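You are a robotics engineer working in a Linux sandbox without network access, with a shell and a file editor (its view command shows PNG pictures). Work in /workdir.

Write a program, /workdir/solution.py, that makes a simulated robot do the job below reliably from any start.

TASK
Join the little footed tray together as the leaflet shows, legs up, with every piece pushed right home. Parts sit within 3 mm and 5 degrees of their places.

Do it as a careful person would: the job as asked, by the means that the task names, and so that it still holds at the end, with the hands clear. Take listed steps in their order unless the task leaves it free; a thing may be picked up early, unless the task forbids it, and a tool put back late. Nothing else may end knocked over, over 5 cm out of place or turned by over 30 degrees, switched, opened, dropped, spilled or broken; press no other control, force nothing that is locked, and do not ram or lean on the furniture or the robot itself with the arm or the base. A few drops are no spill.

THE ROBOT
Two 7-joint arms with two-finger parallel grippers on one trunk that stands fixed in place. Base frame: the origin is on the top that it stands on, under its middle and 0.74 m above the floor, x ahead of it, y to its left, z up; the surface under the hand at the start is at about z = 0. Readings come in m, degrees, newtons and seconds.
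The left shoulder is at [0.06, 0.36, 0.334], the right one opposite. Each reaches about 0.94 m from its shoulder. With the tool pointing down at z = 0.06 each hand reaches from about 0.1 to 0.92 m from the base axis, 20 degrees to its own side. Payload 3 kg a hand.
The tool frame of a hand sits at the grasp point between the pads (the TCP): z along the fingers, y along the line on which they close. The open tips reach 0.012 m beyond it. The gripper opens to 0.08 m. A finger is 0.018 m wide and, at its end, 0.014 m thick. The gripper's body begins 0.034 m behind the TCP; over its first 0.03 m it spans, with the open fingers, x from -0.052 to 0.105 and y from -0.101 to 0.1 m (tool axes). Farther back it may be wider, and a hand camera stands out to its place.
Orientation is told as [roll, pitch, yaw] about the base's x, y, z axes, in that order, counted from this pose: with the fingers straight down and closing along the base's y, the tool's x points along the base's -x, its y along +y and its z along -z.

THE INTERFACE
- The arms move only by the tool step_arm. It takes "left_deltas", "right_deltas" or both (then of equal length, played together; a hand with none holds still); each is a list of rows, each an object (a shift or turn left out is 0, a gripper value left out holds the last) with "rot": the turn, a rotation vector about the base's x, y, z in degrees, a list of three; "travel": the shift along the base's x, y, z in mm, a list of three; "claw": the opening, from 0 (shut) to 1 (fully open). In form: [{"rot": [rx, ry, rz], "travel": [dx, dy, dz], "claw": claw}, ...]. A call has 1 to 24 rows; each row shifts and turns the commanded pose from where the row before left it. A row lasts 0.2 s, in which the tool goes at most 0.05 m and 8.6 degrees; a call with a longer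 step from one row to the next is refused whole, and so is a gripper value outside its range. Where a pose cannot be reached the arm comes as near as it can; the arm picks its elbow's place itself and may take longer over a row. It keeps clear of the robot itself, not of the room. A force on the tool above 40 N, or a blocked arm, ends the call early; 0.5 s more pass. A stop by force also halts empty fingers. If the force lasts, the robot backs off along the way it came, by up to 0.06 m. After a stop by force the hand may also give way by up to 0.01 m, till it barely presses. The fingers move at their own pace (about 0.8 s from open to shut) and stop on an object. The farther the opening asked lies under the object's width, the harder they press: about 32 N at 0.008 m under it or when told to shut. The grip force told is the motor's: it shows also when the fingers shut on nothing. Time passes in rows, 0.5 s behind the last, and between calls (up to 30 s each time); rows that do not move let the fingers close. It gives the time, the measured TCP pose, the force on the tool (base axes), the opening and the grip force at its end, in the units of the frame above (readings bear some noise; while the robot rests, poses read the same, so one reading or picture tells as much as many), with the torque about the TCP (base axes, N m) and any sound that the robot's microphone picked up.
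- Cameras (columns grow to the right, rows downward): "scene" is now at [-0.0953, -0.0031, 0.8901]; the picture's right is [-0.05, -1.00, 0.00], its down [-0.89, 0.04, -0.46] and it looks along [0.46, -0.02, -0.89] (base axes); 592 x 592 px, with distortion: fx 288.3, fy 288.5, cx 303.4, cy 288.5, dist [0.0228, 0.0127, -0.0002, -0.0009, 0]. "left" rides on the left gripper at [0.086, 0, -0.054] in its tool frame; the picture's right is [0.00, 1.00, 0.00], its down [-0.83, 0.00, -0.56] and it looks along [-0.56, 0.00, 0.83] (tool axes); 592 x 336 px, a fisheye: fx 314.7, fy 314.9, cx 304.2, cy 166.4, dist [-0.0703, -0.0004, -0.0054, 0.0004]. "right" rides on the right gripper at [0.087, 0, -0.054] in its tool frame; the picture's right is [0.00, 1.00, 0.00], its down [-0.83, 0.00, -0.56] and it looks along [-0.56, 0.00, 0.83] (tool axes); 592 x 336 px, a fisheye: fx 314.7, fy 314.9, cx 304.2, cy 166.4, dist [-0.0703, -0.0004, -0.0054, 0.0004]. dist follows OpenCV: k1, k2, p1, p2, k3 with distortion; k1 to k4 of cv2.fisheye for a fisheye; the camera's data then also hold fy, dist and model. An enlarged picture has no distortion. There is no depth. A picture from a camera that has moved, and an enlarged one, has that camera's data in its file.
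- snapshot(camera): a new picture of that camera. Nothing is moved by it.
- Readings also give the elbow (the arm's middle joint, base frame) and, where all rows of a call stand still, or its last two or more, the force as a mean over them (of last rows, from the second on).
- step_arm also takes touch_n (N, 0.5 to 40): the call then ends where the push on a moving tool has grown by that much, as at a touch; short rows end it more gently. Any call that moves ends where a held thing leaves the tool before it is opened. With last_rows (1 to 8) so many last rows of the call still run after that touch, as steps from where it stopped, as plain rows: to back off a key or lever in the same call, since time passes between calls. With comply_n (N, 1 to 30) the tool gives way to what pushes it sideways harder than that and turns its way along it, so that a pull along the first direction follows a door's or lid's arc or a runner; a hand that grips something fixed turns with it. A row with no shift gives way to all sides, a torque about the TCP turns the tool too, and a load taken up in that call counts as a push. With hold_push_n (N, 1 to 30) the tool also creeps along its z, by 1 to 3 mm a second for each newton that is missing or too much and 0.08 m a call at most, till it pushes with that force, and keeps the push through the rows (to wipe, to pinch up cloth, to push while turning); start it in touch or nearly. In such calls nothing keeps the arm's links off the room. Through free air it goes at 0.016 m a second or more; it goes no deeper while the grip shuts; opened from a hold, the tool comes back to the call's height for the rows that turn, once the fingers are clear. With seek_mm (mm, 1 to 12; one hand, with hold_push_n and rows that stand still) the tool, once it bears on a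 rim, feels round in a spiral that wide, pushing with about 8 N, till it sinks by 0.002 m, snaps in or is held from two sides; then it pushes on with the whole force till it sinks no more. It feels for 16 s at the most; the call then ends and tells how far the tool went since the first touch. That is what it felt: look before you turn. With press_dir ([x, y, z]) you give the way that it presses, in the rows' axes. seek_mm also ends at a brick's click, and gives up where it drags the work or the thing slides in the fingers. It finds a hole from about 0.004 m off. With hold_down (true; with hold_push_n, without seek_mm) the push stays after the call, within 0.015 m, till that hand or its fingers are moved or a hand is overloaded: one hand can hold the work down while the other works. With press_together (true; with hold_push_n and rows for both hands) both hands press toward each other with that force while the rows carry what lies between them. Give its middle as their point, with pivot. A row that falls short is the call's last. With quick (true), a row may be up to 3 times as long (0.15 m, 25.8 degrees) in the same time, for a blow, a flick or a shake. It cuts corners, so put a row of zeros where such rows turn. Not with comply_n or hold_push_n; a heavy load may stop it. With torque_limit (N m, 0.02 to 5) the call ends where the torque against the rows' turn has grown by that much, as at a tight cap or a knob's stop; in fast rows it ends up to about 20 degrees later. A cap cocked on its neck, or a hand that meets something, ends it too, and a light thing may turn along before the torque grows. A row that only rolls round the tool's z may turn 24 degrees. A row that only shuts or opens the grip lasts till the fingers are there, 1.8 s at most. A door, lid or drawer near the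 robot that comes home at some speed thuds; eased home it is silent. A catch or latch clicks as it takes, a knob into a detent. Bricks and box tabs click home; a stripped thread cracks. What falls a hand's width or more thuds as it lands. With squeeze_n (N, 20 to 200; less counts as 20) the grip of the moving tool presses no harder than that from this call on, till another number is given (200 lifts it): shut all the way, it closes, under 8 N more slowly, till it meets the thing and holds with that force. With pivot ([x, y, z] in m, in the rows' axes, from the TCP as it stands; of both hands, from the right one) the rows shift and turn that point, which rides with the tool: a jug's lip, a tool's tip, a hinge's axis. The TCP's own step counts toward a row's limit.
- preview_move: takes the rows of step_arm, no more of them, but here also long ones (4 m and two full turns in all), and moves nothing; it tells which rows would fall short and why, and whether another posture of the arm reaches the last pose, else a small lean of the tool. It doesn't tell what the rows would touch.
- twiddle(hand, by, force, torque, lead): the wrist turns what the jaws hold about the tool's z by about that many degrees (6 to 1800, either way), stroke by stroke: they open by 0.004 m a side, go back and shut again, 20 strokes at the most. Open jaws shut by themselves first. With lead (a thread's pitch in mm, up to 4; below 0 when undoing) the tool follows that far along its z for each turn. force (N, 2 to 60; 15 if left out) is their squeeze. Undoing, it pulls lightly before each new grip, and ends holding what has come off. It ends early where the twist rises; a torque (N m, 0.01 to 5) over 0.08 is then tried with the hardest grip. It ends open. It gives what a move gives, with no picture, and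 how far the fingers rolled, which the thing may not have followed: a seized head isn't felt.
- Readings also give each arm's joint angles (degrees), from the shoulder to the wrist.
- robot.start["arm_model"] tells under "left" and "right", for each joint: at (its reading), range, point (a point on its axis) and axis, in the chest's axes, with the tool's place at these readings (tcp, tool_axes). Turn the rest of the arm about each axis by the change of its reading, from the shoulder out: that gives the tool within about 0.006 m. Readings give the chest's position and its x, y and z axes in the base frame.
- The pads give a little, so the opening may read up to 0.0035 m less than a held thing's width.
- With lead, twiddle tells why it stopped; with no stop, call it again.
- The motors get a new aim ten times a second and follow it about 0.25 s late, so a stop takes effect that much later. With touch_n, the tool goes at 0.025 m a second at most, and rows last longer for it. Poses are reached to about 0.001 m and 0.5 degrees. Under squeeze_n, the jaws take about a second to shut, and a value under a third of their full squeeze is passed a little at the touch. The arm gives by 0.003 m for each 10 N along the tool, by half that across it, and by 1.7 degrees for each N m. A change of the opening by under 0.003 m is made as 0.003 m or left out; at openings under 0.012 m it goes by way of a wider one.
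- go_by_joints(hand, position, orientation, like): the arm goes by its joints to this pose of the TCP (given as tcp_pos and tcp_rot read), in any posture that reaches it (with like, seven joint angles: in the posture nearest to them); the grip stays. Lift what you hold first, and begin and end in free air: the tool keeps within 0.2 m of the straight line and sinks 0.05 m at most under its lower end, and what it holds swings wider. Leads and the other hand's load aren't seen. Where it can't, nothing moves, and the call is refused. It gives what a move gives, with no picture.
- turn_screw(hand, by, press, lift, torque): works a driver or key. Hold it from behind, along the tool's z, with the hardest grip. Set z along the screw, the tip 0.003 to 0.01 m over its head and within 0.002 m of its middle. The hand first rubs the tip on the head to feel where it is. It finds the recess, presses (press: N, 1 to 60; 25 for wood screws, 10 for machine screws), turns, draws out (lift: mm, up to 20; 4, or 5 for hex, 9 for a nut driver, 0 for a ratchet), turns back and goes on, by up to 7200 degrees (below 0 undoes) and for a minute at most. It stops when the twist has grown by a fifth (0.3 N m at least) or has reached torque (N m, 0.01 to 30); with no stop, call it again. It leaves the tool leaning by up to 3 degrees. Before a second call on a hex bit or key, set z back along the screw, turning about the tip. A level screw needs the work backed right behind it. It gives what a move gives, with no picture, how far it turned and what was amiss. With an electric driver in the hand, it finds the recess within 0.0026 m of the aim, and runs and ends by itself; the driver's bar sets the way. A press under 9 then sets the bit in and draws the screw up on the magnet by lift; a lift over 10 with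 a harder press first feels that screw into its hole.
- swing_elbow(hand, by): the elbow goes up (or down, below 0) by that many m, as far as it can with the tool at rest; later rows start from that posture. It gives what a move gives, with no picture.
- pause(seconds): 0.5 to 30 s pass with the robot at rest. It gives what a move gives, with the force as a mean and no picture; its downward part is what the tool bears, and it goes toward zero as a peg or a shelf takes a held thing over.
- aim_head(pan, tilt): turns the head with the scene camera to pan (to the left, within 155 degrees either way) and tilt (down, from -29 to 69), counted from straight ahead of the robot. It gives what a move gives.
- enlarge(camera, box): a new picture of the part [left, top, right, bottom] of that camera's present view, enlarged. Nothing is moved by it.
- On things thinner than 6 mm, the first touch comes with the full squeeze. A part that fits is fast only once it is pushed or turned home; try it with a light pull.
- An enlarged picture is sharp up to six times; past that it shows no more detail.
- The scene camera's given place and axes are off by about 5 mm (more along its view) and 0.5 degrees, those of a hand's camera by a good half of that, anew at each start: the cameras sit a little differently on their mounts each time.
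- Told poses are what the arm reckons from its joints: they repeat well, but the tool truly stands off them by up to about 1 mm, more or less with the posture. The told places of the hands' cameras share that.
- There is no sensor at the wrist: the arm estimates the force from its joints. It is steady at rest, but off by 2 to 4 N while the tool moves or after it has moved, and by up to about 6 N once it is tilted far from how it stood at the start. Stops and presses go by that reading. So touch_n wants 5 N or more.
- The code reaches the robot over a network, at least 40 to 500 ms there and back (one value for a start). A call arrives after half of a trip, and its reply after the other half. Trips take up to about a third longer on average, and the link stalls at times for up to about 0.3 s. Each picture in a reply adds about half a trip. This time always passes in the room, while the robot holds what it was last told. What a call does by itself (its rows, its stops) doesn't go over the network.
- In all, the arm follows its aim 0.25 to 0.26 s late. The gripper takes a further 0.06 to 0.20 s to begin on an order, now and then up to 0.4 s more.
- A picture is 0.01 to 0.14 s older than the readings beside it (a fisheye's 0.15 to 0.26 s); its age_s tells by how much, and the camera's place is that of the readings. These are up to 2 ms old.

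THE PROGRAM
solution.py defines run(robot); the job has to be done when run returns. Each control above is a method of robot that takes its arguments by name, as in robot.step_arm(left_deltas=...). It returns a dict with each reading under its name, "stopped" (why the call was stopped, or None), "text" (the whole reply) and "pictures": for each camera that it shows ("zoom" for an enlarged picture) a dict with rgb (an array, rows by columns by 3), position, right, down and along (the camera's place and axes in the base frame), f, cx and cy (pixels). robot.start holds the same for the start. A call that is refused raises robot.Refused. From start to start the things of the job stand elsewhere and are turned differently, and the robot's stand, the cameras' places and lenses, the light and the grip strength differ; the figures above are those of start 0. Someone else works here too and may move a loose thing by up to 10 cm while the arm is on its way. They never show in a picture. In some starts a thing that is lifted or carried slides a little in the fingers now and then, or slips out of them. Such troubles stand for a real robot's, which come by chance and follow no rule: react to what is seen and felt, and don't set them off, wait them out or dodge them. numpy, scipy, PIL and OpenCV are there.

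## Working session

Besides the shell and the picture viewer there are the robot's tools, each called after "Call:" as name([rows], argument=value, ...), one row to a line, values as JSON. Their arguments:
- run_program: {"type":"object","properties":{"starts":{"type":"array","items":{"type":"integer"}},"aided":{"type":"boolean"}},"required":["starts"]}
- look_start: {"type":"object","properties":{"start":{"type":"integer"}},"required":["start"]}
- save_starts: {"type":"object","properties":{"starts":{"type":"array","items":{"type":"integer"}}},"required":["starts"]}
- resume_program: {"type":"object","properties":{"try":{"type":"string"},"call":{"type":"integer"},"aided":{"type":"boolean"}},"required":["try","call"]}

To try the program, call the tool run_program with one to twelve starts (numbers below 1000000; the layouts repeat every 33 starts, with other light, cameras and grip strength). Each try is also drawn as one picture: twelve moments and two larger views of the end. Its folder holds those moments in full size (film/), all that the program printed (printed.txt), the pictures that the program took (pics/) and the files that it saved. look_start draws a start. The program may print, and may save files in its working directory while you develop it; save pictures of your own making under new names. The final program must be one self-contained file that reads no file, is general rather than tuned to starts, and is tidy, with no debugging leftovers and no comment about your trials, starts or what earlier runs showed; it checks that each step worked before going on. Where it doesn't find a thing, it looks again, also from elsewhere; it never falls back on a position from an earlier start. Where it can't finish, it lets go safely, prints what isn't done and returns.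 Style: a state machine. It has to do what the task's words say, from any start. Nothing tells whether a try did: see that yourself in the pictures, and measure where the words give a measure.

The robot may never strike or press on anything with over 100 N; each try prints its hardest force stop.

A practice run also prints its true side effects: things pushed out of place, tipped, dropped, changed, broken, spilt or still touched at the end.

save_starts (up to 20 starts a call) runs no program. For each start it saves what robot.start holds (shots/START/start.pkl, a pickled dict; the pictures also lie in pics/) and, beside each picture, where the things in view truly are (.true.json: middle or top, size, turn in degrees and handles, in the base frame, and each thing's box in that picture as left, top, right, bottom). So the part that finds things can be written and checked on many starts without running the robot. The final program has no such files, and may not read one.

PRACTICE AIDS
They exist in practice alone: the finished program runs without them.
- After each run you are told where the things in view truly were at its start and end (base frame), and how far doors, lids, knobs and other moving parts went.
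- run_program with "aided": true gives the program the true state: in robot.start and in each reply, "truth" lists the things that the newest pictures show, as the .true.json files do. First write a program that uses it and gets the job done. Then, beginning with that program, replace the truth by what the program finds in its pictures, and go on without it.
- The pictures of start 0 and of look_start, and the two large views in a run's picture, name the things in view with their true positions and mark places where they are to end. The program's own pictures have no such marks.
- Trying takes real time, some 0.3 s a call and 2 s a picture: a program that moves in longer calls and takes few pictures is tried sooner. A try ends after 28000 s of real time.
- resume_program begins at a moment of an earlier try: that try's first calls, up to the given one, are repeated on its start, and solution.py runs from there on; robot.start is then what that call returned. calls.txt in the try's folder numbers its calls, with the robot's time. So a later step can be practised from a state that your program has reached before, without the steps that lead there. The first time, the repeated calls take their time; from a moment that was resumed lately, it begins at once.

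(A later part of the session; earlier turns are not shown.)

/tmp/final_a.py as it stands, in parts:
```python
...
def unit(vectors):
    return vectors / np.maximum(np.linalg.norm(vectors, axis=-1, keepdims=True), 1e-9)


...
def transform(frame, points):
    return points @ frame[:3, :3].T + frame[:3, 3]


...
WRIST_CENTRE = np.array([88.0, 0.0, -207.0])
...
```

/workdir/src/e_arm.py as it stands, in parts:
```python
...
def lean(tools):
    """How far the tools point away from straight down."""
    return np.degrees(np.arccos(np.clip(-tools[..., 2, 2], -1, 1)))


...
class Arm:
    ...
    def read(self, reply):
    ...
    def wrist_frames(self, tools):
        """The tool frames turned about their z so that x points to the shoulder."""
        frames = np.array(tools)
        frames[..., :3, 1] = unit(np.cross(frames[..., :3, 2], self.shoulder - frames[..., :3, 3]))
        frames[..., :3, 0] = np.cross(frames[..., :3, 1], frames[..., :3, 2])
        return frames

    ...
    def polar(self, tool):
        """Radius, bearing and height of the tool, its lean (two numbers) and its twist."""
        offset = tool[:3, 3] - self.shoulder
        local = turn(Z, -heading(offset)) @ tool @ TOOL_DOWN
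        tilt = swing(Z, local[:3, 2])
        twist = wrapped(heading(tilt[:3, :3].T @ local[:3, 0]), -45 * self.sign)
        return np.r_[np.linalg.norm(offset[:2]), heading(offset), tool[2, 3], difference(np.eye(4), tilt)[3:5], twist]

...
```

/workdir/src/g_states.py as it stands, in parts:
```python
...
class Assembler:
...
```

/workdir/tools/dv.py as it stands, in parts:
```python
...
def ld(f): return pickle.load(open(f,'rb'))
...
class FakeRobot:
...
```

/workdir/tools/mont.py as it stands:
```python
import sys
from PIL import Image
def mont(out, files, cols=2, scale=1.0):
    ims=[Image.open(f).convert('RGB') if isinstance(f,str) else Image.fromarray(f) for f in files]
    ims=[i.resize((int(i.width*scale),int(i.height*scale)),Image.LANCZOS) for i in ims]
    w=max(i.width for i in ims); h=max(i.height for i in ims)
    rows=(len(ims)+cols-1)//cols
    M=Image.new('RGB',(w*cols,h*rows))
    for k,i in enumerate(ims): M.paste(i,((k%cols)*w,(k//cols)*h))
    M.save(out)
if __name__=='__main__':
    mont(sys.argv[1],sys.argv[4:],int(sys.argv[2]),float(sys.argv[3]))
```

```bash
cd /workdir; grep -n "leant" runs/038_start80/log.txt | cut -c1-220; awk '/t=7[6-9][0-9] /{f=1} /t=9[6-9][0-9] /{f=0} f' runs/038_start80/log.txt | grep -v "^   track\|misfit\|off \[" | cut -c1-210 | head -90; grep -l leant runs/0[23]*/log.txt
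```

```text
847:    r [575.7 -80.4 298.9] [ 10.  -73.3  43.7] F[-1.4  2.4  1.3] gap 80.0 j[16  0  8] the left forearm leant on something, up to 4 N
852:    r [542.3  50.8 278.7] [  3.1 -82.2  62.1] F[-2.   0.4  3.7] gap 47.0 j[22 10 13] the left forearm leant on something, up to 7 N
900:    l [554.5  76.9 185.6] [   1.6  -82.6 -116.7] F[ 0.1  1.3 -1. ] gap 26.2 j[-55  84  75] the left forearm leant on something, up to 25 N
901:    l [553.7  75.9 184.7] [   1.4  -82.5 -116.5] F[ 0.5  1.5 -1.3] gap 26.2 j[-55  84  75] the left forearm leant on something, up to 24 N
902:    r [574.5 -79.7 302.4] [  8.9 -73.3  44.7] F[-1.4  1.8  2.7] gap 80.0 j[14  0 10] the left forearm leant on something, up to 24 N
903:    r [528.7  23.5 287.5] [ -1.8 -82.7  66.6] F[-0.7  1.3  4.4] gap 80.0 j[18  6 14] the left forearm leant on something, up to 24 N
908:    r [540.2  51.7 284.6] [ -3.6 -82.3  67.3] F[-2.1  1.2  3.1] gap 47.0 j[20 10 16] the left forearm leant on something, up to 24 N
909:    r [567.  105.3 276.9] [ -3.6 -82.3  67.3] F[-2.3  0.4  1.4] gap 47.0 j[23 18 16] the left forearm leant on something, up to 24 N
910:    r [567.1 104.8 276.8] [ -3.5 -82.4  67.2] F[-2.1  1.2  2.8] gap 27.0 j[23 18 16] the left forearm leant on something, up to 24 N
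911:    l [553.   74.5 184.6] [   2.2  -82.4 -117.5] F[ 0.5  1.5 -1.2] gap 40.3 j[-55  84  75] the left forearm leant on something, up to 24 N
912:    l [567.3 105.8 188.6] [   1.9  -82.4 -117.1] F[-0.5  0.9 -1.7] gap 40.3 j[-57  84  75] the left forearm leant on something, up to 21 N
913:    l [579.8 134.  206.9] [   1.7  -82.4 -117. ] F[-1.6  0.9 -3.1] gap 80.0 j[-59  83  76] the left forearm leant on something, up to 14 N
[press] t=767 cpu=60 
[release] t=769 cpu=60 
    l [400.6  91.8 140.9] [  0.1   1.  -41.3] F[ 0.6 -0.3 -3. ] gap 30.1 j[-6  3 44] 
   pic 92 left
   pic 93 scene
Joined a leg.
[choose] t=776 cpu=61 
[inspect] t=776 cpu=61 
   pic 94 left
   pic 95 left
   pic 96 left
[choose] t=801 cpu=66 
[approach] t=814 cpu=67 left stretcher cost 0.35 open 46 place None
   pic 97 left
[grasp] t=822 cpu=67 
    l [705.2 321.9 154.9] [-0.1 30.  50.2] F[-0.8  0.   0.7] gap 46.6 j[-20  43  22] 
    l [657.5 263.5  24.9] [-0.1 30.  50.2] F[ 0.5 -1.1  0.5] gap 46.6 j[-17  49  23] 
    l [657.6 263.6  25.2] [-0.1 30.  50.6] F[ 0.8 -1.3  0.4] gap 27.0 j[-17  49  23] 
    l [657.2 263.7  45.4] [-0.1 30.  50.6] F[-0.7 -0.1 -3. ] gap 27.0 j[-17  46  23] 
FORCED hand-over stretcher lean 30 [-50.    0.    5.2]
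[hand_over] t=832 cpu=67 
    r [575.7 -80.4 298.9] [ 10.  -73.3  43.7] F[-1.4  2.4  1.3] gap 80.0 j[16  0  8] the left forearm leant on something, up to 4 N
   pic 98 left
   pic 99 right
    r [542.3  50.8 278.7] [  3.1 -82.2  62.1] F[-2.   0.4  3.7] gap 47.0 j[22 10 13] the left forearm leant on something, up to 7 N
    r [567.2 104.7 271.3] [  3.  -82.2  62.2] F[-2.1  1.   3.4] gap 47.0 j[25 19 14] 
    l [568.2 107.1 192.2] [   0.1  -82.5 -115. ] F[-1.   2.4 -1.6] gap 41.0 j[-57  83  75] 
    straighten left [-59.8, -23.4, 1.6, 129.8, 0.6, 73.6, -0.3] None
[carry] t=874 cpu=69 
[line_up] t=882 cpu=69 
   pic 100 right
   pic 101 scene
[insert] t=883 cpu=69 
    r [446.5  51.6 157.9] [  0.1 -15.4 138.4] F[ 0.8 -1.6  1.1] gap 27.0 j[33 18 11] 
    r [445.5  51.6 149.1] [  0.1 -15.4 138.4] F[-0.5 -1.5  1.7] gap 27.0 j[33 19 11] 
    r [446.5  51.6 140. ] [  0.1 -15.4 138.4] F[ 0.1 -0.8  1. ] gap 27.0 j[33 20 11] 
    r [445.7  52.5 140.1] [  0.1 -15.3 138.4] F[-0.3  0.2 -0.2] gap 27.0 j[33 20 11] 
    r [446.   52.7  80.7] [  0.  -15.  138.4] F[ 0.4 -0.9  3.7] gap 27.0 j[33 28 12] 
   height left 0.6
[press] t=893 cpu=69 
[release] t=894 cpu=69 
    r [452.8  46.6 114.2] [  0.1 -15.1 138.4] F[-1.9 -2.2  1.5] gap 41.0 j[32 24 12] 
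   pic 102 right
   pic 103 scene
Joined a stretcher.
[choose] t=901 cpu=70 
    straighten right [-58.6, -23.3, 0.4, 129.8, 0.4, 73.5, -0.2] None
[approach] t=912 cpu=71 left stretcher cost 0.50 open 46 place None
   pic 104 left
[grasp] t=920 cpu=71 
    l [ 253.6 -112.5  154.2] [-0.1 29.7 48.2] F[ 0.9  0.3 -0.1] gap 47.0 j[ 5 17 58] 
    l [ 204.9 -168.    27.4] [-0.2 29.8 48.1] F[ 1.6 -0.1  0.8] gap 47.0 j[30 42 41] 
    l [ 204.7 -168.    27.4] [-0.1 29.8 48.1] F[1.7 0.  0.7] gap 26.2 j[30 42 41] 
    l [ 204.4 -168.    46.7] [-0.1 29.8 48.2] F[ 0.9 -0.1 -2.1] gap 26.2 j[29 38 42] 
FORCED hand-over stretcher lean 30 [-60.    0.    5.2]
[hand_over] t=931 cpu=71 
    l [554.5  76.9 185.6] [   1.6  -82.6 -116.7] F[ 0.1  1.3 -1. ] gap 26.2 j[-55  84  75] the left forearm leant on something, up to 25 N
    l [553.7  75.9 184.7] [   1.4  -82.5 -116.5] F[ 0.5  1.5 -1.3] gap 26.2 j[-55  84  75] the left forearm leant on something, up to 24 N
    r [574.5 -79.7 302.4] [  8.9 -73.3  44.7] F[-1.4  1.8  2.7] gap 80.0 j[14  0 10] the left forearm leant on something, up to 24 N
    r [528.7  23.5 287.5] [ -1.8 -82.7  66.6] F[-0.7  1.3  4.4] gap 80.0 j[18  6 14] the left forearm leant on something, up to 24 N
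   pic 105 left
   pic 106 right
    r [540.2  51.7 284.6] [ -3.6 -82.3  67.3] F[-2.1  1.2  3.1] gap 47.0 j[20 10 16] the left forearm leant on something, up to 24 N
    r [567.  105.3 276.9] [ -3.6 -82.3  67.3] F[-2.3  0.4  1.4] gap 47.0 j[23 18 16] the left forearm leant on something, up to 24 N
    r [567.1 104.8 276.8] [ -3.5 -82.4  67.2] F[-2.1  1.2  2.8] gap 27.0 j[23 18 16] the left forearm leant on something, up to 24 N
    l [553.   74.5 184.6] [   2.2  -82.4 -117.5] F[ 0.5  1.5 -1.2] gap 40.3 j[-55  84  75] the left forearm leant on something, up to 24 N
    l [567.3 105.8 188.6] [   1.9  -82.4 -117.1] F[-0.5  0.9 -1.7] gap 40.3 j[-57  84  75] the left forearm leant on something, up to 21 N
    l [579.8 134.  206.9] [   1.7  -82.4 -117. ] F[-1.6  0.9 -3.1] gap 80.0 j[-59  83  76] the left forearm leant on something, up to 14 N
    straighten left [-59.5, -23.2, 1.3, 129.7, 0.5, 73.8, -0.6] None
Setback: test after hand-over, swivel 16.
runs/022_start24/log.txt
runs/028_start41/log.txt
runs/038_start80/log.txt
```

```bash
cd /workdir && grep -E "^FORCED|^Setback|unreachable|\[set_down|\[withdraw|preview|leant|heard|^Joined|fell" runs/038_start90/log.txt | cut -c1-230; grep -B12 "it fell short" runs/038_start90/log.txt | grep -v track | cut -c1-250
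```

```text
FORCED hand-over long apron lean 15 [-72.   0.  24.]
   preview: right hand would fall short: row 4, 5, 6, 7, 8, 9, 10, 11, 12 (row 4: the arm would meet the other arm; short by 0.038 m and 7.0 degrees; no clear posture reaches the last pose from here)
   unreachable right [array([447.,  40., 318.,   0.,  -0.,  50.]), array([447.,  40., 248.,   0.,  -0.,  50.]), array([447.,  40., 248.,   0.,  -0.,  50.]), array([714.,  66., 220.,  -5.,  14., 201.]), array([714.,  66.,  36.,  -5
Setback: test after hand-over, swivel 34.
Joined a long apron.
   preview: right hand would fall short: row 3 (row 3: the arm would meet the other arm; short by 0.052 m and 12.0 degrees; no clear posture reaches the last pose from here; it does with the tool turned by [13.0,
   unreachable right [array([567.,  61., 155.,   7., -13.,  26.]), array([532.,  79., 320.,   0.,   0., -49.])] [0. 0.]
Joined a long apron.
   preview: right hand would fall short: row 4, 5 (row 4: the arm would meet the other arm; short by 0.003 m and 4.0 degrees; no clear posture reaches the last pose from here; it does with the tool turned by [13.
   unreachable right [array([519.,  75., 355.,   3., -15.,  13.]), array([533.,  79., 355.,   0.,   0., -49.]), array([533.,  79., 320.,   0.,   0., -49.])] [0. 0. 0.]
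   preview: right hand would fall short: row 10 (row 10: the arm would meet the other arm; short by 0.173 m and 0.0 degrees; another posture of the arm reaches the last pose)
   unreachable right [array([433.,  42., 155.,   0.,   0.,  49.]), array([433.,  42.,  32.,   0.,   0.,  49.]), array([433.,  42., 220.,   0.,   0.,  49.]), array([724.,  72., 220.,  -0.,   0., 105.]), array([724.,  72.,  35.,  -0
   preview: right hand would fall short: row 9 (row 9: the arm would meet the other arm; short by 0.021 m and 4.0 degrees; another posture of the arm reaches the last pose)
   unreachable right [array([433.,  42., 155.,   0.,   0.,  49.]), array([433.,  42.,  32.,   0.,   0.,  49.]), array([433.,  42., 220.,   0.,   0.,  49.]), array([723.,  73., 220.,  -0.,   0., -75.]), array([723.,  73.,  35.,  -0
Setback: the right arm was stopped: stopped in row 4 (right hand): the held thing left the tool; the commanded pose is now the measured one.
   preview: right hand would fall short: row 3 (row 3: the arm would meet the other arm; short by 0.031 m and 16.0 degrees; no clear posture reaches the last pose from here; it does with the tool turned by [13.0,
   unreachable right [array([533.,  79., 320.,   0.,   0., -49.])] [0.]
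[withdraw] t=416 cpu=46 
Joined a short apron.
FORCED hand-over short apron lean 12 [23.4  0.  16.5]
   preview: right hand would fall short: row 12, 13 (row 12: the arm would meet the other arm; short by 0.191 m and 24.0 degrees; no clear posture reaches the last pose from here; it does with the tool turned by 
   unreachable right [array([670.,  37., 283.,  42., -15., 161.]), array([689.,  40., 234.,  41., -18., 157.]), array([689.,  40., 234.,  41., -18., 157.]), array([730.,  71., 220.,  14.,   4., 106.]), array([730.,  71.,  36.,  14
   preview: right hand would fall short: row 12, 13 (row 12: the arm would meet the other arm; short by 0.177 m and 23.0 degrees; no clear posture reaches the last pose from here; it does with the tool turned by 
   unreachable right [array([673.,  36., 285.,  42., -17., 159.]), array([693.,  40., 235.,  41., -19., 155.]), array([693.,  40., 235.,  41., -19., 155.]), array([733.,  70., 220.,  14.,   4., 107.]), array([733.,  70.,  36.,  14
   preview: right hand would fall short: row 7, 8, 9, 10 (row 7: the arm would meet the other arm; short by 0.047 m and 7.0 degrees; another posture of the arm reaches the last pose)
   unreachable right [array([443.,  30., 279.,  43., -13., -16.]), array([459.,  36., 230.,  42., -17., -22.]), array([459.,  36., 230.,  42., -17., -22.]), array([733.,  70., 220.,  -0.,  -0., -73.]), array([733.,  70.,  36.,  -0
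   preview: right hand would fall short: row 7, 8, 9, 10 (row 7: the arm would meet the other arm; short by 0.038 m and 5.0 degrees; another posture of the arm reaches the last pose)
   unreachable right [array([437.,  30., 283.,  44., -10., -13.]), array([452.,  36., 234.,  42., -15., -19.]), array([452.,  36., 234.,  42., -15., -19.]), array([730.,  71., 220.,  14.,   4., -74.]), array([730.,  71.,  36.,  14
   preview: right hand would fall short: row 7, 8, 9, 10 (row 7: the arm would meet the other arm; short by 0.014 m and 2.0 degrees; another posture of the arm reaches the last pose)
   unreachable right [array([441.,  30., 285.,  43., -12., -15.]), array([456.,  36., 235.,  42., -16., -21.]), array([456.,  36., 235.,  42., -16., -21.]), array([733.,  70., 220.,  14.,   4., -73.]), array([733.,  70.,  36.,  14
Joined a short apron.
   preview: right hand would fall short: row 3 (row 3: the arm would meet the other arm; short by 0.03 m and 16.0 degrees; no clear posture reaches the last pose from here; it does with the tool turned by [13.0, 
   unreachable right [array([533.,  79., 320.,   0.,   0., -49.])] [0.]
Joined a leg.
Joined a leg.
Joined a leg.
   preview: right hand would fall short: row 11, 12, 13, 14, 15, 16, 17 (row 11: the arm would meet the other arm; short by 0.13 m and 0.0 degrees; no clear posture reaches the last pose from here; it does with t
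   unreachable right [array([816.,  76., 335.,   2., -15.,   6.]), array([816.,  76., 172.,   2., -15.,   6.]), array([834.,  76., 104.,   2., -15.,   6.]), array([834.,  76., 220.,   2., -15.,   6.]), array([709.,  78., 220.,  15
   preview: right hand would fall short: row 10, 11, 12, 13, 14 (row 10: the arm is stretched; short by 0.162 m and 19.0 degrees; no clear posture reaches the last pose from here; it does with the tool turned by 
   unreachable right [array([836.,  75., 172.,  15.,   2.,  97.]), array([834.,  76., 104.,  15.,   2.,  96.]), array([834.,  76., 220.,  15.,   2.,  96.]), array([709.,  78., 220.,  15.,   2.,  99.]), array([709.,  78., 107.,  15
Joined a leg.
   preview: right hand would fall short: row 7 (row 7: the arm would meet the other arm; short by 0.01 m and 1.0 degrees; no clear posture reaches the last pose from here; it does with the tool turned by [4.0, 14
   unreachable right [array([533.,  79., 319.,   0.,   0., -49.])] [0.]
   preview: right hand would fall short: row 14, 15 (row 14: joint 2, 5 at its end (1 is at the shoulder); short by 0.025 m and 18.0 degrees; another posture of the arm reaches the last pose)
   unreachable right [array([341.,  63., 155., -14.,  26.,  28.]), array([278.,  56.,  27., -17.,  24.,  35.]), array([278.,  56., 220., -17.,  24.,  35.]), array([547.,  53., 220.,  18., -81., 192.]), array([547.,  53., 212.,  18
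   preview: left hand would fall short: row 7, 8, 9, 10, 11, 12, 13, 14, 15, 16, 17, 18, 19 (row 7: the arm would meet the other arm; short by 0.038 m and 9.0 degrees; another posture of the arm reaches the last 
   unreachable left [array([ 571.,  -74.,  395.,    8.,   29., -195.]), array([ 571.,  -74.,  155.,    8.,   29., -195.]), array([ 499.,  -72.,   24.,    9.,   29., -197.]), array([ 499.,  -72.,  220.,    9.,   29., -197.]), array
FORCED hand-over stretcher lean 30 [85.   0.   5.2]
   preview: right hand would fall short: row 11, 12, 13 (row 11: joint 1 at its end (1 is at the shoulder); short by 0.014 m and 7.0 degrees; another posture of the arm reaches the last pose)
   unreachable right [array([568.,  23., 308.,  75.,   3., -88.]), array([570.,  30., 290.,  75.,  -6., -95.]), array([570.,  30., 290.,  75.,  -6., -95.]), array([612.,  63., 220.,   0.,   0.,  24.]), array([612.,  63.,  81.,   0
   preview: right hand would fall short: row 11, 12 (row 11: the arm would meet the other arm; short by 0.07 m and 16.0 degrees; another posture of the arm reaches the last pose)
   unreachable right [array([541.,  22., 265.,  69., -29.,  68.]), array([570.,  29., 247.,  66., -36.,  61.]), array([570.,  29., 247.,  66., -36.,  61.]), array([603.,  62., 220.,   0.,   0.,  25.]), array([603.,  62.,  81.,   0
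   preview: right hand would fall short: row 11, 12, 13 (row 11: the arm would meet the other arm; short by 0.007 m and 4.0 degrees; another posture of the arm reaches the last pose)
   unreachable right [array([568.,  23., 313.,  75.,   2., -88.]), array([570.,  30., 295.,  75.,  -7., -95.]), array([570.,  30., 295.,  75.,  -7., -95.]), array([603.,  62., 220.,   0.,   0.,  25.]), array([603.,  62.,  81.,   0
   preview: right hand would fall short: row 11, 12, 13 (row 11: the arm would meet the other arm; short by 0.005 m and 3.0 degrees; another posture of the arm reaches the last pose)
   unreachable right [array([568.,  23., 318.,  75.,   2., -88.]), array([570.,  30., 300.,  75.,  -7., -95.]), array([570.,  30., 300.,  75.,  -7., -95.]), array([593.,  62., 220.,   0.,   0.,  25.]), array([593.,  62.,  81.,   0
   preview: right hand would fall short: row 11, 12 (row 11: the arm would meet the other arm; short by 0.072 m and 26.0 degrees; another posture of the arm reaches the last pose)
   unreachable right [array([514.,  35., 274.,  55., -39.,  55.]), array([554.,  41., 247.,  51., -44.,  49.]), array([554.,  41., 247.,  51., -44.,  49.]), array([603.,  62., 220.,  -6.,  14.,  25.]), array([603.,  62.,  81.,  -6
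   preview: right hand would fall short: row 11, 12 (row 11: the arm would meet the other arm; short by 0.123 m and 28.0 degrees; no clear posture reaches the last pose from here; it does with the tool turned by 
   unreachable right [array([470.,  27., 299.,  60., -30.,  63.]), array([502.,  33., 273.,  57., -37.,  57.]), array([502.,  33., 273.,  57., -37.,  57.]), array([650.,  64., 220.,  -6.,  14.,  23.]), array([650.,  64.,  80.,  -6
   preview: right hand would fall short: row 11, 12 (row 11: joint 1 at its end (1 is at the shoulder); short by 0.093 m and 15.0 degrees; no clear posture reaches the last pose from here; it does with the tool t
   unreachable right [array([548.,  24., 297.,  75., -34.,  66.]), array([580.,  30., 288.,  71., -42.,  60.]), array([580.,  30., 288.,  71., -42.,  60.]), array([685.,  65., 220.,   6., -14.,  22.]), array([685.,  65.,  80.,   6
   preview: right hand would fall short: row 11, 12, 13 (row 11: the arm would meet the other arm; short by 0.06 m and 22.0 degrees; no clear posture reaches the last pose from here; it does with the tool turned 
   unreachable right [array([568.,  22., 274.,  67.,   4., -87.]), array([569.,  29., 247.,  67.,  -4., -94.]), array([569.,  29., 247.,  67.,  -4., -94.]), array([695.,  66., 220.,   5., -14.,  21.]), array([695.,  66.,  80.,   5
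Setback: the left arm was stopped: it fell short.
Joined a stretcher.
   preview: right hand would fall short: row 2 (row 2: the arm would meet the other arm; short by 0.087 m and 21.0 degrees; no clear posture reaches the last pose from here; it does with the tool turned by [13.0,
   unreachable right [array([533.,  79., 320.,   0.,   0., -49.])] [0.]
FORCED hand-over stretcher lean 30 [40.   0.   5.2]
Joined a stretcher.
   preview: right hand would fall short: row 2 (row 2: the arm would meet the other arm; short by 0.079 m and 28.0 degrees; no clear posture reaches the last pose from here; it does with the tool turned by [13.0,
   unreachable right [array([533.,  79., 320.,   0.,   0., -49.])] [0.]
FORCED hand-over foot runner lean 45 [82.   0.   6.9]
Setback: the left arm was stopped: stopped in row 3 (left hand): the held thing left the tool; the commanded pose is now the measured one.
   preview: right hand would fall short: row 7 (row 7: the arm would meet the other arm; short by 0.024 m and 2.0 degrees; no clear posture reaches the last pose from here; it does with the tool turned by [13.0, 
   unreachable right [array([533.,  79., 320.,   0.,   0., -49.])] [0.]
Joined a foot runner.
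FORCED hand-over foot runner lean 45 [46.   0.   6.9]
   preview: right hand would fall short: row 13 (row 13: the arm would meet the other arm; short by 0.021 m and 6.0 degrees; no clear posture reaches the last pose from here; it does with the tool turned by [15.0
   unreachable right [array([622.,  36., 228.,  57., -42.,  54.]), array([663.,  41., 204.,  53., -46.,  49.]), array([663.,  41., 220.,  53., -46.,  49.]), array([725.,  72., 220.,  -0.,   0., 105.]), array([725.,  72., 126.,  -0
   preview: right hand would fall short: row 16 (row 16: the arm would meet the other arm; short by 0.07 m and 0.0 degrees; no clear posture reaches the last pose from here; it does with the tool turned by [15.0,
   unreachable right [array([495.,  24., 231.,  70.,   2., -89.]), array([498.,  31., 208.,  70.,  -8., -96.]), array([498.,  31., 220.,  70.,  -8., -96.]), array([725.,  72., 220.,  -0.,   0., 105.]), array([725.,  72., 126.,  -0
   preview: right hand would fall short: row 13 (row 13: the arm would meet the other arm; short by 0.012 m and 3.0 degrees; another posture of the arm reaches the last pose)
   unreachable right [array([620.,  36., 221.,  57., -42.,  54.]), array([661.,  41., 198.,  53., -46.,  49.]), array([661.,  41., 220.,  53., -46.,  49.]), array([729.,  71., 220.,  -0.,   0., 106.]), array([729.,  71., 126.,  -0
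Joined a foot runner.
   preview: right hand would fall short: row 7 (row 7: the arm would meet the other arm; short by 0.035 m and 2.0 degrees; no clear posture reaches the last pose from here; it does with the tool turned by [26.0, 
   unreachable right [array([533.,  79., 320.,   0.,   0., -49.])] [0.]
   unreachable right [array([470.,  27., 299.,  60., -30.,  63.]), array([502.,  33., 273.,  57., -37.,  57.]), array([502.,  33., 273.,  57., -37.,  57.]), array([650.,  64., 220.,  -6.,  14.,  23.]), array([650.,  64.,  80.,  -6.,  14.,  23.])] [0.
   preview: right hand would fall short: row 11, 12 (row 11: joint 1 at its end (1 is at the shoulder); short by 0.093 m and 15.0 degrees; no clear posture reaches the last pose from here; it does with the tool t
   unreachable right [array([548.,  24., 297.,  75., -34.,  66.]), array([580.,  30., 288.,  71., -42.,  60.]), array([580.,  30., 288.,  71., -42.,  60.]), array([685.,  65., 220.,   6., -14.,  22.]), array([685.,  65.,  80.,   6., -14.,  22.])] [0.
   preview: right hand would fall short: row 11, 12, 13 (row 11: the arm would meet the other arm; short by 0.06 m and 22.0 degrees; no clear posture reaches the last pose from here; it does with the tool turned 
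   unreachable right [array([568.,  22., 274.,  67.,   4., -87.]), array([569.,  29., 247.,  67.,  -4., -94.]), array([569.,  29., 247.,  67.,  -4., -94.]), array([695.,  66., 220.,   5., -14.,  21.]), array([695.,  66.,  80.,   5., -14.,  21.])] [0.
   pic 79 left
   pic 80 right
    r [553.7 -76.  290.9] [  2.2  75.1 -64.1] F[-0.5 -5.   1.5] gap 47.1 j[-24  23  38] 
    l [ 564.1 -100.2  171.5] [ -0.4 -75.3 -64.8] F[ 1.3 -3.  -3.3] gap 40.9 j[-25  87  73] left hand out of reach, approached as far as the arm can: row 1 (row 1: joint 6 at its end (1 is at the shoulder); short by 0.008 m and 1.0 degrees)
    l [555.1 -81.8 183. ] [ -0.4 -75.3 -65.3] F[ 0.7 -2.3 -2.9] gap 80.0 j[-29  85  74] left hand out of reach, approached as far as the arm can: row 1 (row 1: joint 6 at its end (1 is at the shoulder); short by 0.01 m and 1.0 degrees)
Setback: the left arm was stopped: it fell short.
```

```bash
cd /workdir && cat > t39.py <<'EOF'
exec(open('/workdir/tools/dv.py').read())
import os,gc
rows=[]
if not os.path.exists('/tmp/elb.pkl'):
    for f in sorted(glob.glob('runs/02[5-9]*/log.pkl')+glob.glob('runs/03[0258]*/log.pkl')):
        L=ld(f)
        for e in L['pics']:
            for k,(T,gap,el,held,grip) in enumerate(e['arms']): rows.append((f[5:17],e['state'],k,T,el))
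        del L; gc.collect()
    pickle.dump(rows,open('/tmp/elb.pkl','wb'))
rows=ld('/tmp/elb.pkl'); print(len(rows))
A=Assembler(FakeRobot(ld('shots/0/start.pkl')))
out=[];seen=set()
for f,st,k,T,el in rows:
    key=(f,k,tuple(T[:3,3].round(-1)))
    if key in seen: continue
    seen.add(key)
    a=A.rig.arms[k]; w=a.wrist_frames(T); c=transform(w,WRIST_CENTRE); along=unit(c-a.shoulder)
    up=unit(Z-along*along[2]); side=np.cross(up,along)  # left of the arm
    d=el-a.shoulder; sw=np.degrees(np.arctan2(d@side,d@up))
    z=T[:3,2]; lev=unit(along*[1,1,0])
    out.append((sw*a.sign,np.degrees(np.arcsin(-z@side))*a.sign,np.degrees(np.arcsin(z@lev)),np.degrees(np.arctan2(-z@side,-z@up))*a.sign,lean(T),el[2],st=='hand_over',np.linalg.norm(c-a.shoulder),a.polar(T)[5]*a.sign))
o=np.array(out); pickle.dump(o,open('/tmp/elb2.pkl','wb'))
for lo,hi in ((0,5),(5,20),(20,35),(35,50),(50,60),(60,70),(70,80),(80,120)):
    m=(o[:,4]>=lo)&(o[:,4]<hi)
    if m.any(): print('lean',lo,hi,m.sum(),'swivel pct',np.percentile(o[m,0],[0,2,50,98,100]).round(),'elbow z min',o[m,5].min().round())
m=o[:,4]>40
print('swivel sideways outward rollabout lean elbowz ho stretch twist')
print(o[m][np.argsort(o[m][:,1])][::2].round().astype(int))
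EOF
python t39.py
```

```text
11258
lean 0 5 2434 swivel pct [-58. -28.   6.  37.  67.] elbow z min 402.0
lean 5 20 187 swivel pct [-63. -41.   3.  39.  41.] elbow z min 396.0
lean 20 35 46 swivel pct [-34. -34.   3.  30.  30.] elbow z min 437.0
lean 35 50 105 swivel pct [-17. -12.   3.  54.  76.] elbow z min 421.0
lean 50 60 19 swivel pct [-30. -22.   1.  73.  76.] elbow z min 436.0
lean 60 70 19 swivel pct [-9. -7.  2. 68. 72.] elbow z min 410.0
lean 70 80 46 swivel pct [-8. -3.  8. 81. 82.] elbow z min 327.0
lean 80 120 26 swivel pct [-2. -2.  7. 95. 95.] elbow z min 280.0
swivel sideways outward rollabout lean elbowz ho stretch twist
[[  12  -48  -30  -56   64  605    0  417  -82]
 [  22  -39  -46  -58   73  525    0  546  -63]
 [  30  -38  -21  -40   45  522    0  568  -80]
 [  11  -26  -59  -51   75  436    0  667  -43]
 [  33  -20  -38  -28   45  509    0  625  -40]
 [  26  -16  -41  -21   45  439    0  684  -39]
 [   0  -10  -43  -15   45  652    0  336  -26]
 [  -8    2  -58    4   58  655    0  274    6]
 [   1    2  -58    4   58  648    0  333    5]
 [ -10    3   45    5   45  640    1  339  -94]
 [   7    5   45    8   45  587    1  471  -97]
 [   0    6   44    8   45  640    1  412 -111]
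 [  -1    7   44    9   45  653    1  346  -98]
 [  -6    7  -44   11   45  591    0  510   15]
 [  76    9   53   41   55  436    0  251  -14]
 [ -14    9   44   13   45  623    1  399 -102]
 [ -17   11  -43   15   45  602    0  462   20]
 [  -2   11   43   14   45  656    1  345 -103]
 [  20   11  -43   16   45  543    0  572   23]
 [   1   12   43   14   45  640    1  409 -104]
 [   0   12   42   15   45  641    1  402  -90]
 [   3   16   64   56   70  635    1  386  -18]
 [  29   19   39   26   45  565    1  452  -24]
 [   8   20   68   81   82  609    0  465  -22]
 [  -2   22   37   24   45  650    1  406 -116]
 [   3   22   39   25   47  660    1  274 -128]
 [  -5   23   51   28   60  658    1  334  -21]
 [  -2   25   42   32   52  650    1  384  -27]
 [  -2   25   42   32   52  650    1  383  -27]
 [  33   26   35   33   47  593    1  341 -135]
 [  -1   27   47   40   60  650    1  374  -27]
 [  21   29  -61   69   90  364    0  691   47]
 [  -1   29   52   47   68  654    1  375  -26]
 [  -1   29   60   74   82  654    1  357  -26]
 [   9   32   54   73   75  628    1  393  -29]
 [   7   32  -28   43   45  611    1  557  -14]
 [   1   33  -29   37   46  538    0  583   45]
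 [  -4   34   30   37   48  656    1  357   26]
 [  22   35  -24   41   45  594    1  503  -19]
 [   1   36  -23   45   45  645    1  468  -15]
 [   6   36  -23   42   45  639    1  427  -14]
 [  -4   37  -22   46   45  658    1  388  -38]
 [  17   38  -21   43   45  603    1  503  -13]
 [   1   38  -20   45   45  618    1  539  -12]
 [  -6   38  -20   43   45  616    1  505  -11]
 [   9   38  -20   43   45  611    1  503  -12]
 [  54   39  -19   44   45  521    1  424   -8]
 [   3   39  -19   44   45  642    1  428   -8]
 [  12   39  -18   44   45  636    1  424   -7]
 [   4   39  -14   45   43  626    1  531   85]
 [  30   40   16   44   45  585    0  357  -54]
 [   2   41  -15   44   45  641    1  423  -17]
 [   1   41  -15   47   45  623    1  534   -5]
 [   2   41  -15   45   45  641    1  422  -17]
 [  -8   42   44   79   75  625    1  365  -36]
 [  17   43  -10   44   45  595    1  497  -89]
 [  33   44    9   44   45  537    1  559   24]
 [  21   44    8   45   45  571    0  483  -66]
 [  89   44   45   88   82  320    1  361  -36]
 [  12   45    5   45   45  596    1  554 -161]
 [   3   45    2   45   45  614    0  414  109]
 [  -1   45    3   45   45  656    1  340   38]
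 [  34   45    2   45   45  558    1  521   16]
 [   9   45    0   45   45  619    0  378  107]
 [  -1   47   -1   47   47  644    1  450 -152]
 [  23   48    0   48   48  576    1  520   27]
 [ -30   49  -13   51   52  571    1  500   91]
 [  -1   49  -13   52   53  602    1  502   91]
 [  83   53   36   86   82  352    1  418  -43]
 [  19   54   -8   55   55  505    0  593  -84]
 [  10   55  -15   58   60  586    1  505   92]
 [  72   56   24   68   67  410    1  375  -49]
 [   8   56  -26   68   70  610    1  463   87]
 [  -2   57   32   86   83  578    1  492  -47]
 [  13   58    1   58   58  568    0  484  112]
 [  12   60  -25   75   75  588    1  536   86]
 [  -9   61  -17   70   68  620    1  514   93]
 [  -2   64   13   66   68  655    1  342  -56]
 [  15   64    3   65   64  558    0  489  -70]
 [   3   64   21   74   75  620    1  442  -54]
 [  11   65   20   77   75  595    1  442  -55]
 [   0   65   10   67   68  655    1  338  -58]
 [  16   66  -18   73   75  548    1  548  -88]
 [  -2   68  -21   80   83  570    1  517   92]
 [  60   68    2   69   69  426    0  492  -70]
 [  12   70   20   90   87  592    1  443  -54]
 [  40   70   15   81   77  492    0  472  121]
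 [  78   71  -18   79   83  343    1  517  -85]
 [  77   71  -17   79   83  348    1  514  -85]
 [  -1   71   10   75   75  629    1  419  -61]
 [   2   72   10   75   75  629    1  418  -61]
 [   4   72   -7   72   74  603    0  356  110]
 [   5   73    5   76   74  615    0  346  119]
 [   7   73    8   75   75  627    1  416  -63]
 [   8   74   -7   74   75  534    0  506  104]
 [  18   74   -7   75   76  549    0  520  -78]
 [  -2   75    2   76   75  582    0  406  114]
 [  10   75    1   76   75  565    0  463  111]
 [   8   75    3   77   76  547    0  500  111]
 [  37   76    5   79   77  491    0  467  114]
 [   8   77    2   79   77  603    0  363  116]
 [  20   78  -10   83   82  559    1  563  -80]
 [   3   79    8   83   83  619    1  418  -62]
 [  -1   81   -4   82   82  636    1  413  -70]
 [  -1   82   -3   82   83  632    1  341  -66]
 [  10   89   -1   90   90  543    0  471   21]]
```

```bash
cd /workdir && ls && wc -l src/*.py && cp -r src src_v8 2>/dev/null; cat build.sh
```

```text
build.sh
cases
collect.py
exp.py
gb.sh
m1.py
m2.py
m3.py
m4.py
m5.py
m6.py
m7.py
pics
runs
shots
solution.py
src
src_v1
src_v2
src_v3
src_v4
src_v5
src_v6
src_v7
start0
t1.py
t10.py
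t11.py
t12.py
t13.py
t14.py
t15.py
t16.py
t17.py
t18.py
t19.py
t2.py
t20.py
t21.py
t22.py
t23.py
t3.py
t30.py
t31.py
t32.py
t33.py
t34.py
t35.py
t36.py
t37.py
t38.py
t39.py
t4.py
t5.py
t6.py
t7.py
t8.py
t9.py
tools
view
   294 src/a_geometry.py
   107 src/b_kinds.py
   290 src/c_vision.py
   147 src/d_hunt.py
   268 src/e_arm.py
   441 src/f_plan.py
   527 src/g_states.py
    86 src/z_dev.py
  2160 total
#!/bin/bash
# build.sh [dev|final] [extra.py]
cd /workdir
if [ "$1" = final ]; then cat src/[a-y]_*.py > solution.py; else cat src/[a-y]_*.py src/z_dev.py $2 > solution.py; fi
python -c "import solution" && wc -l solution.py
```

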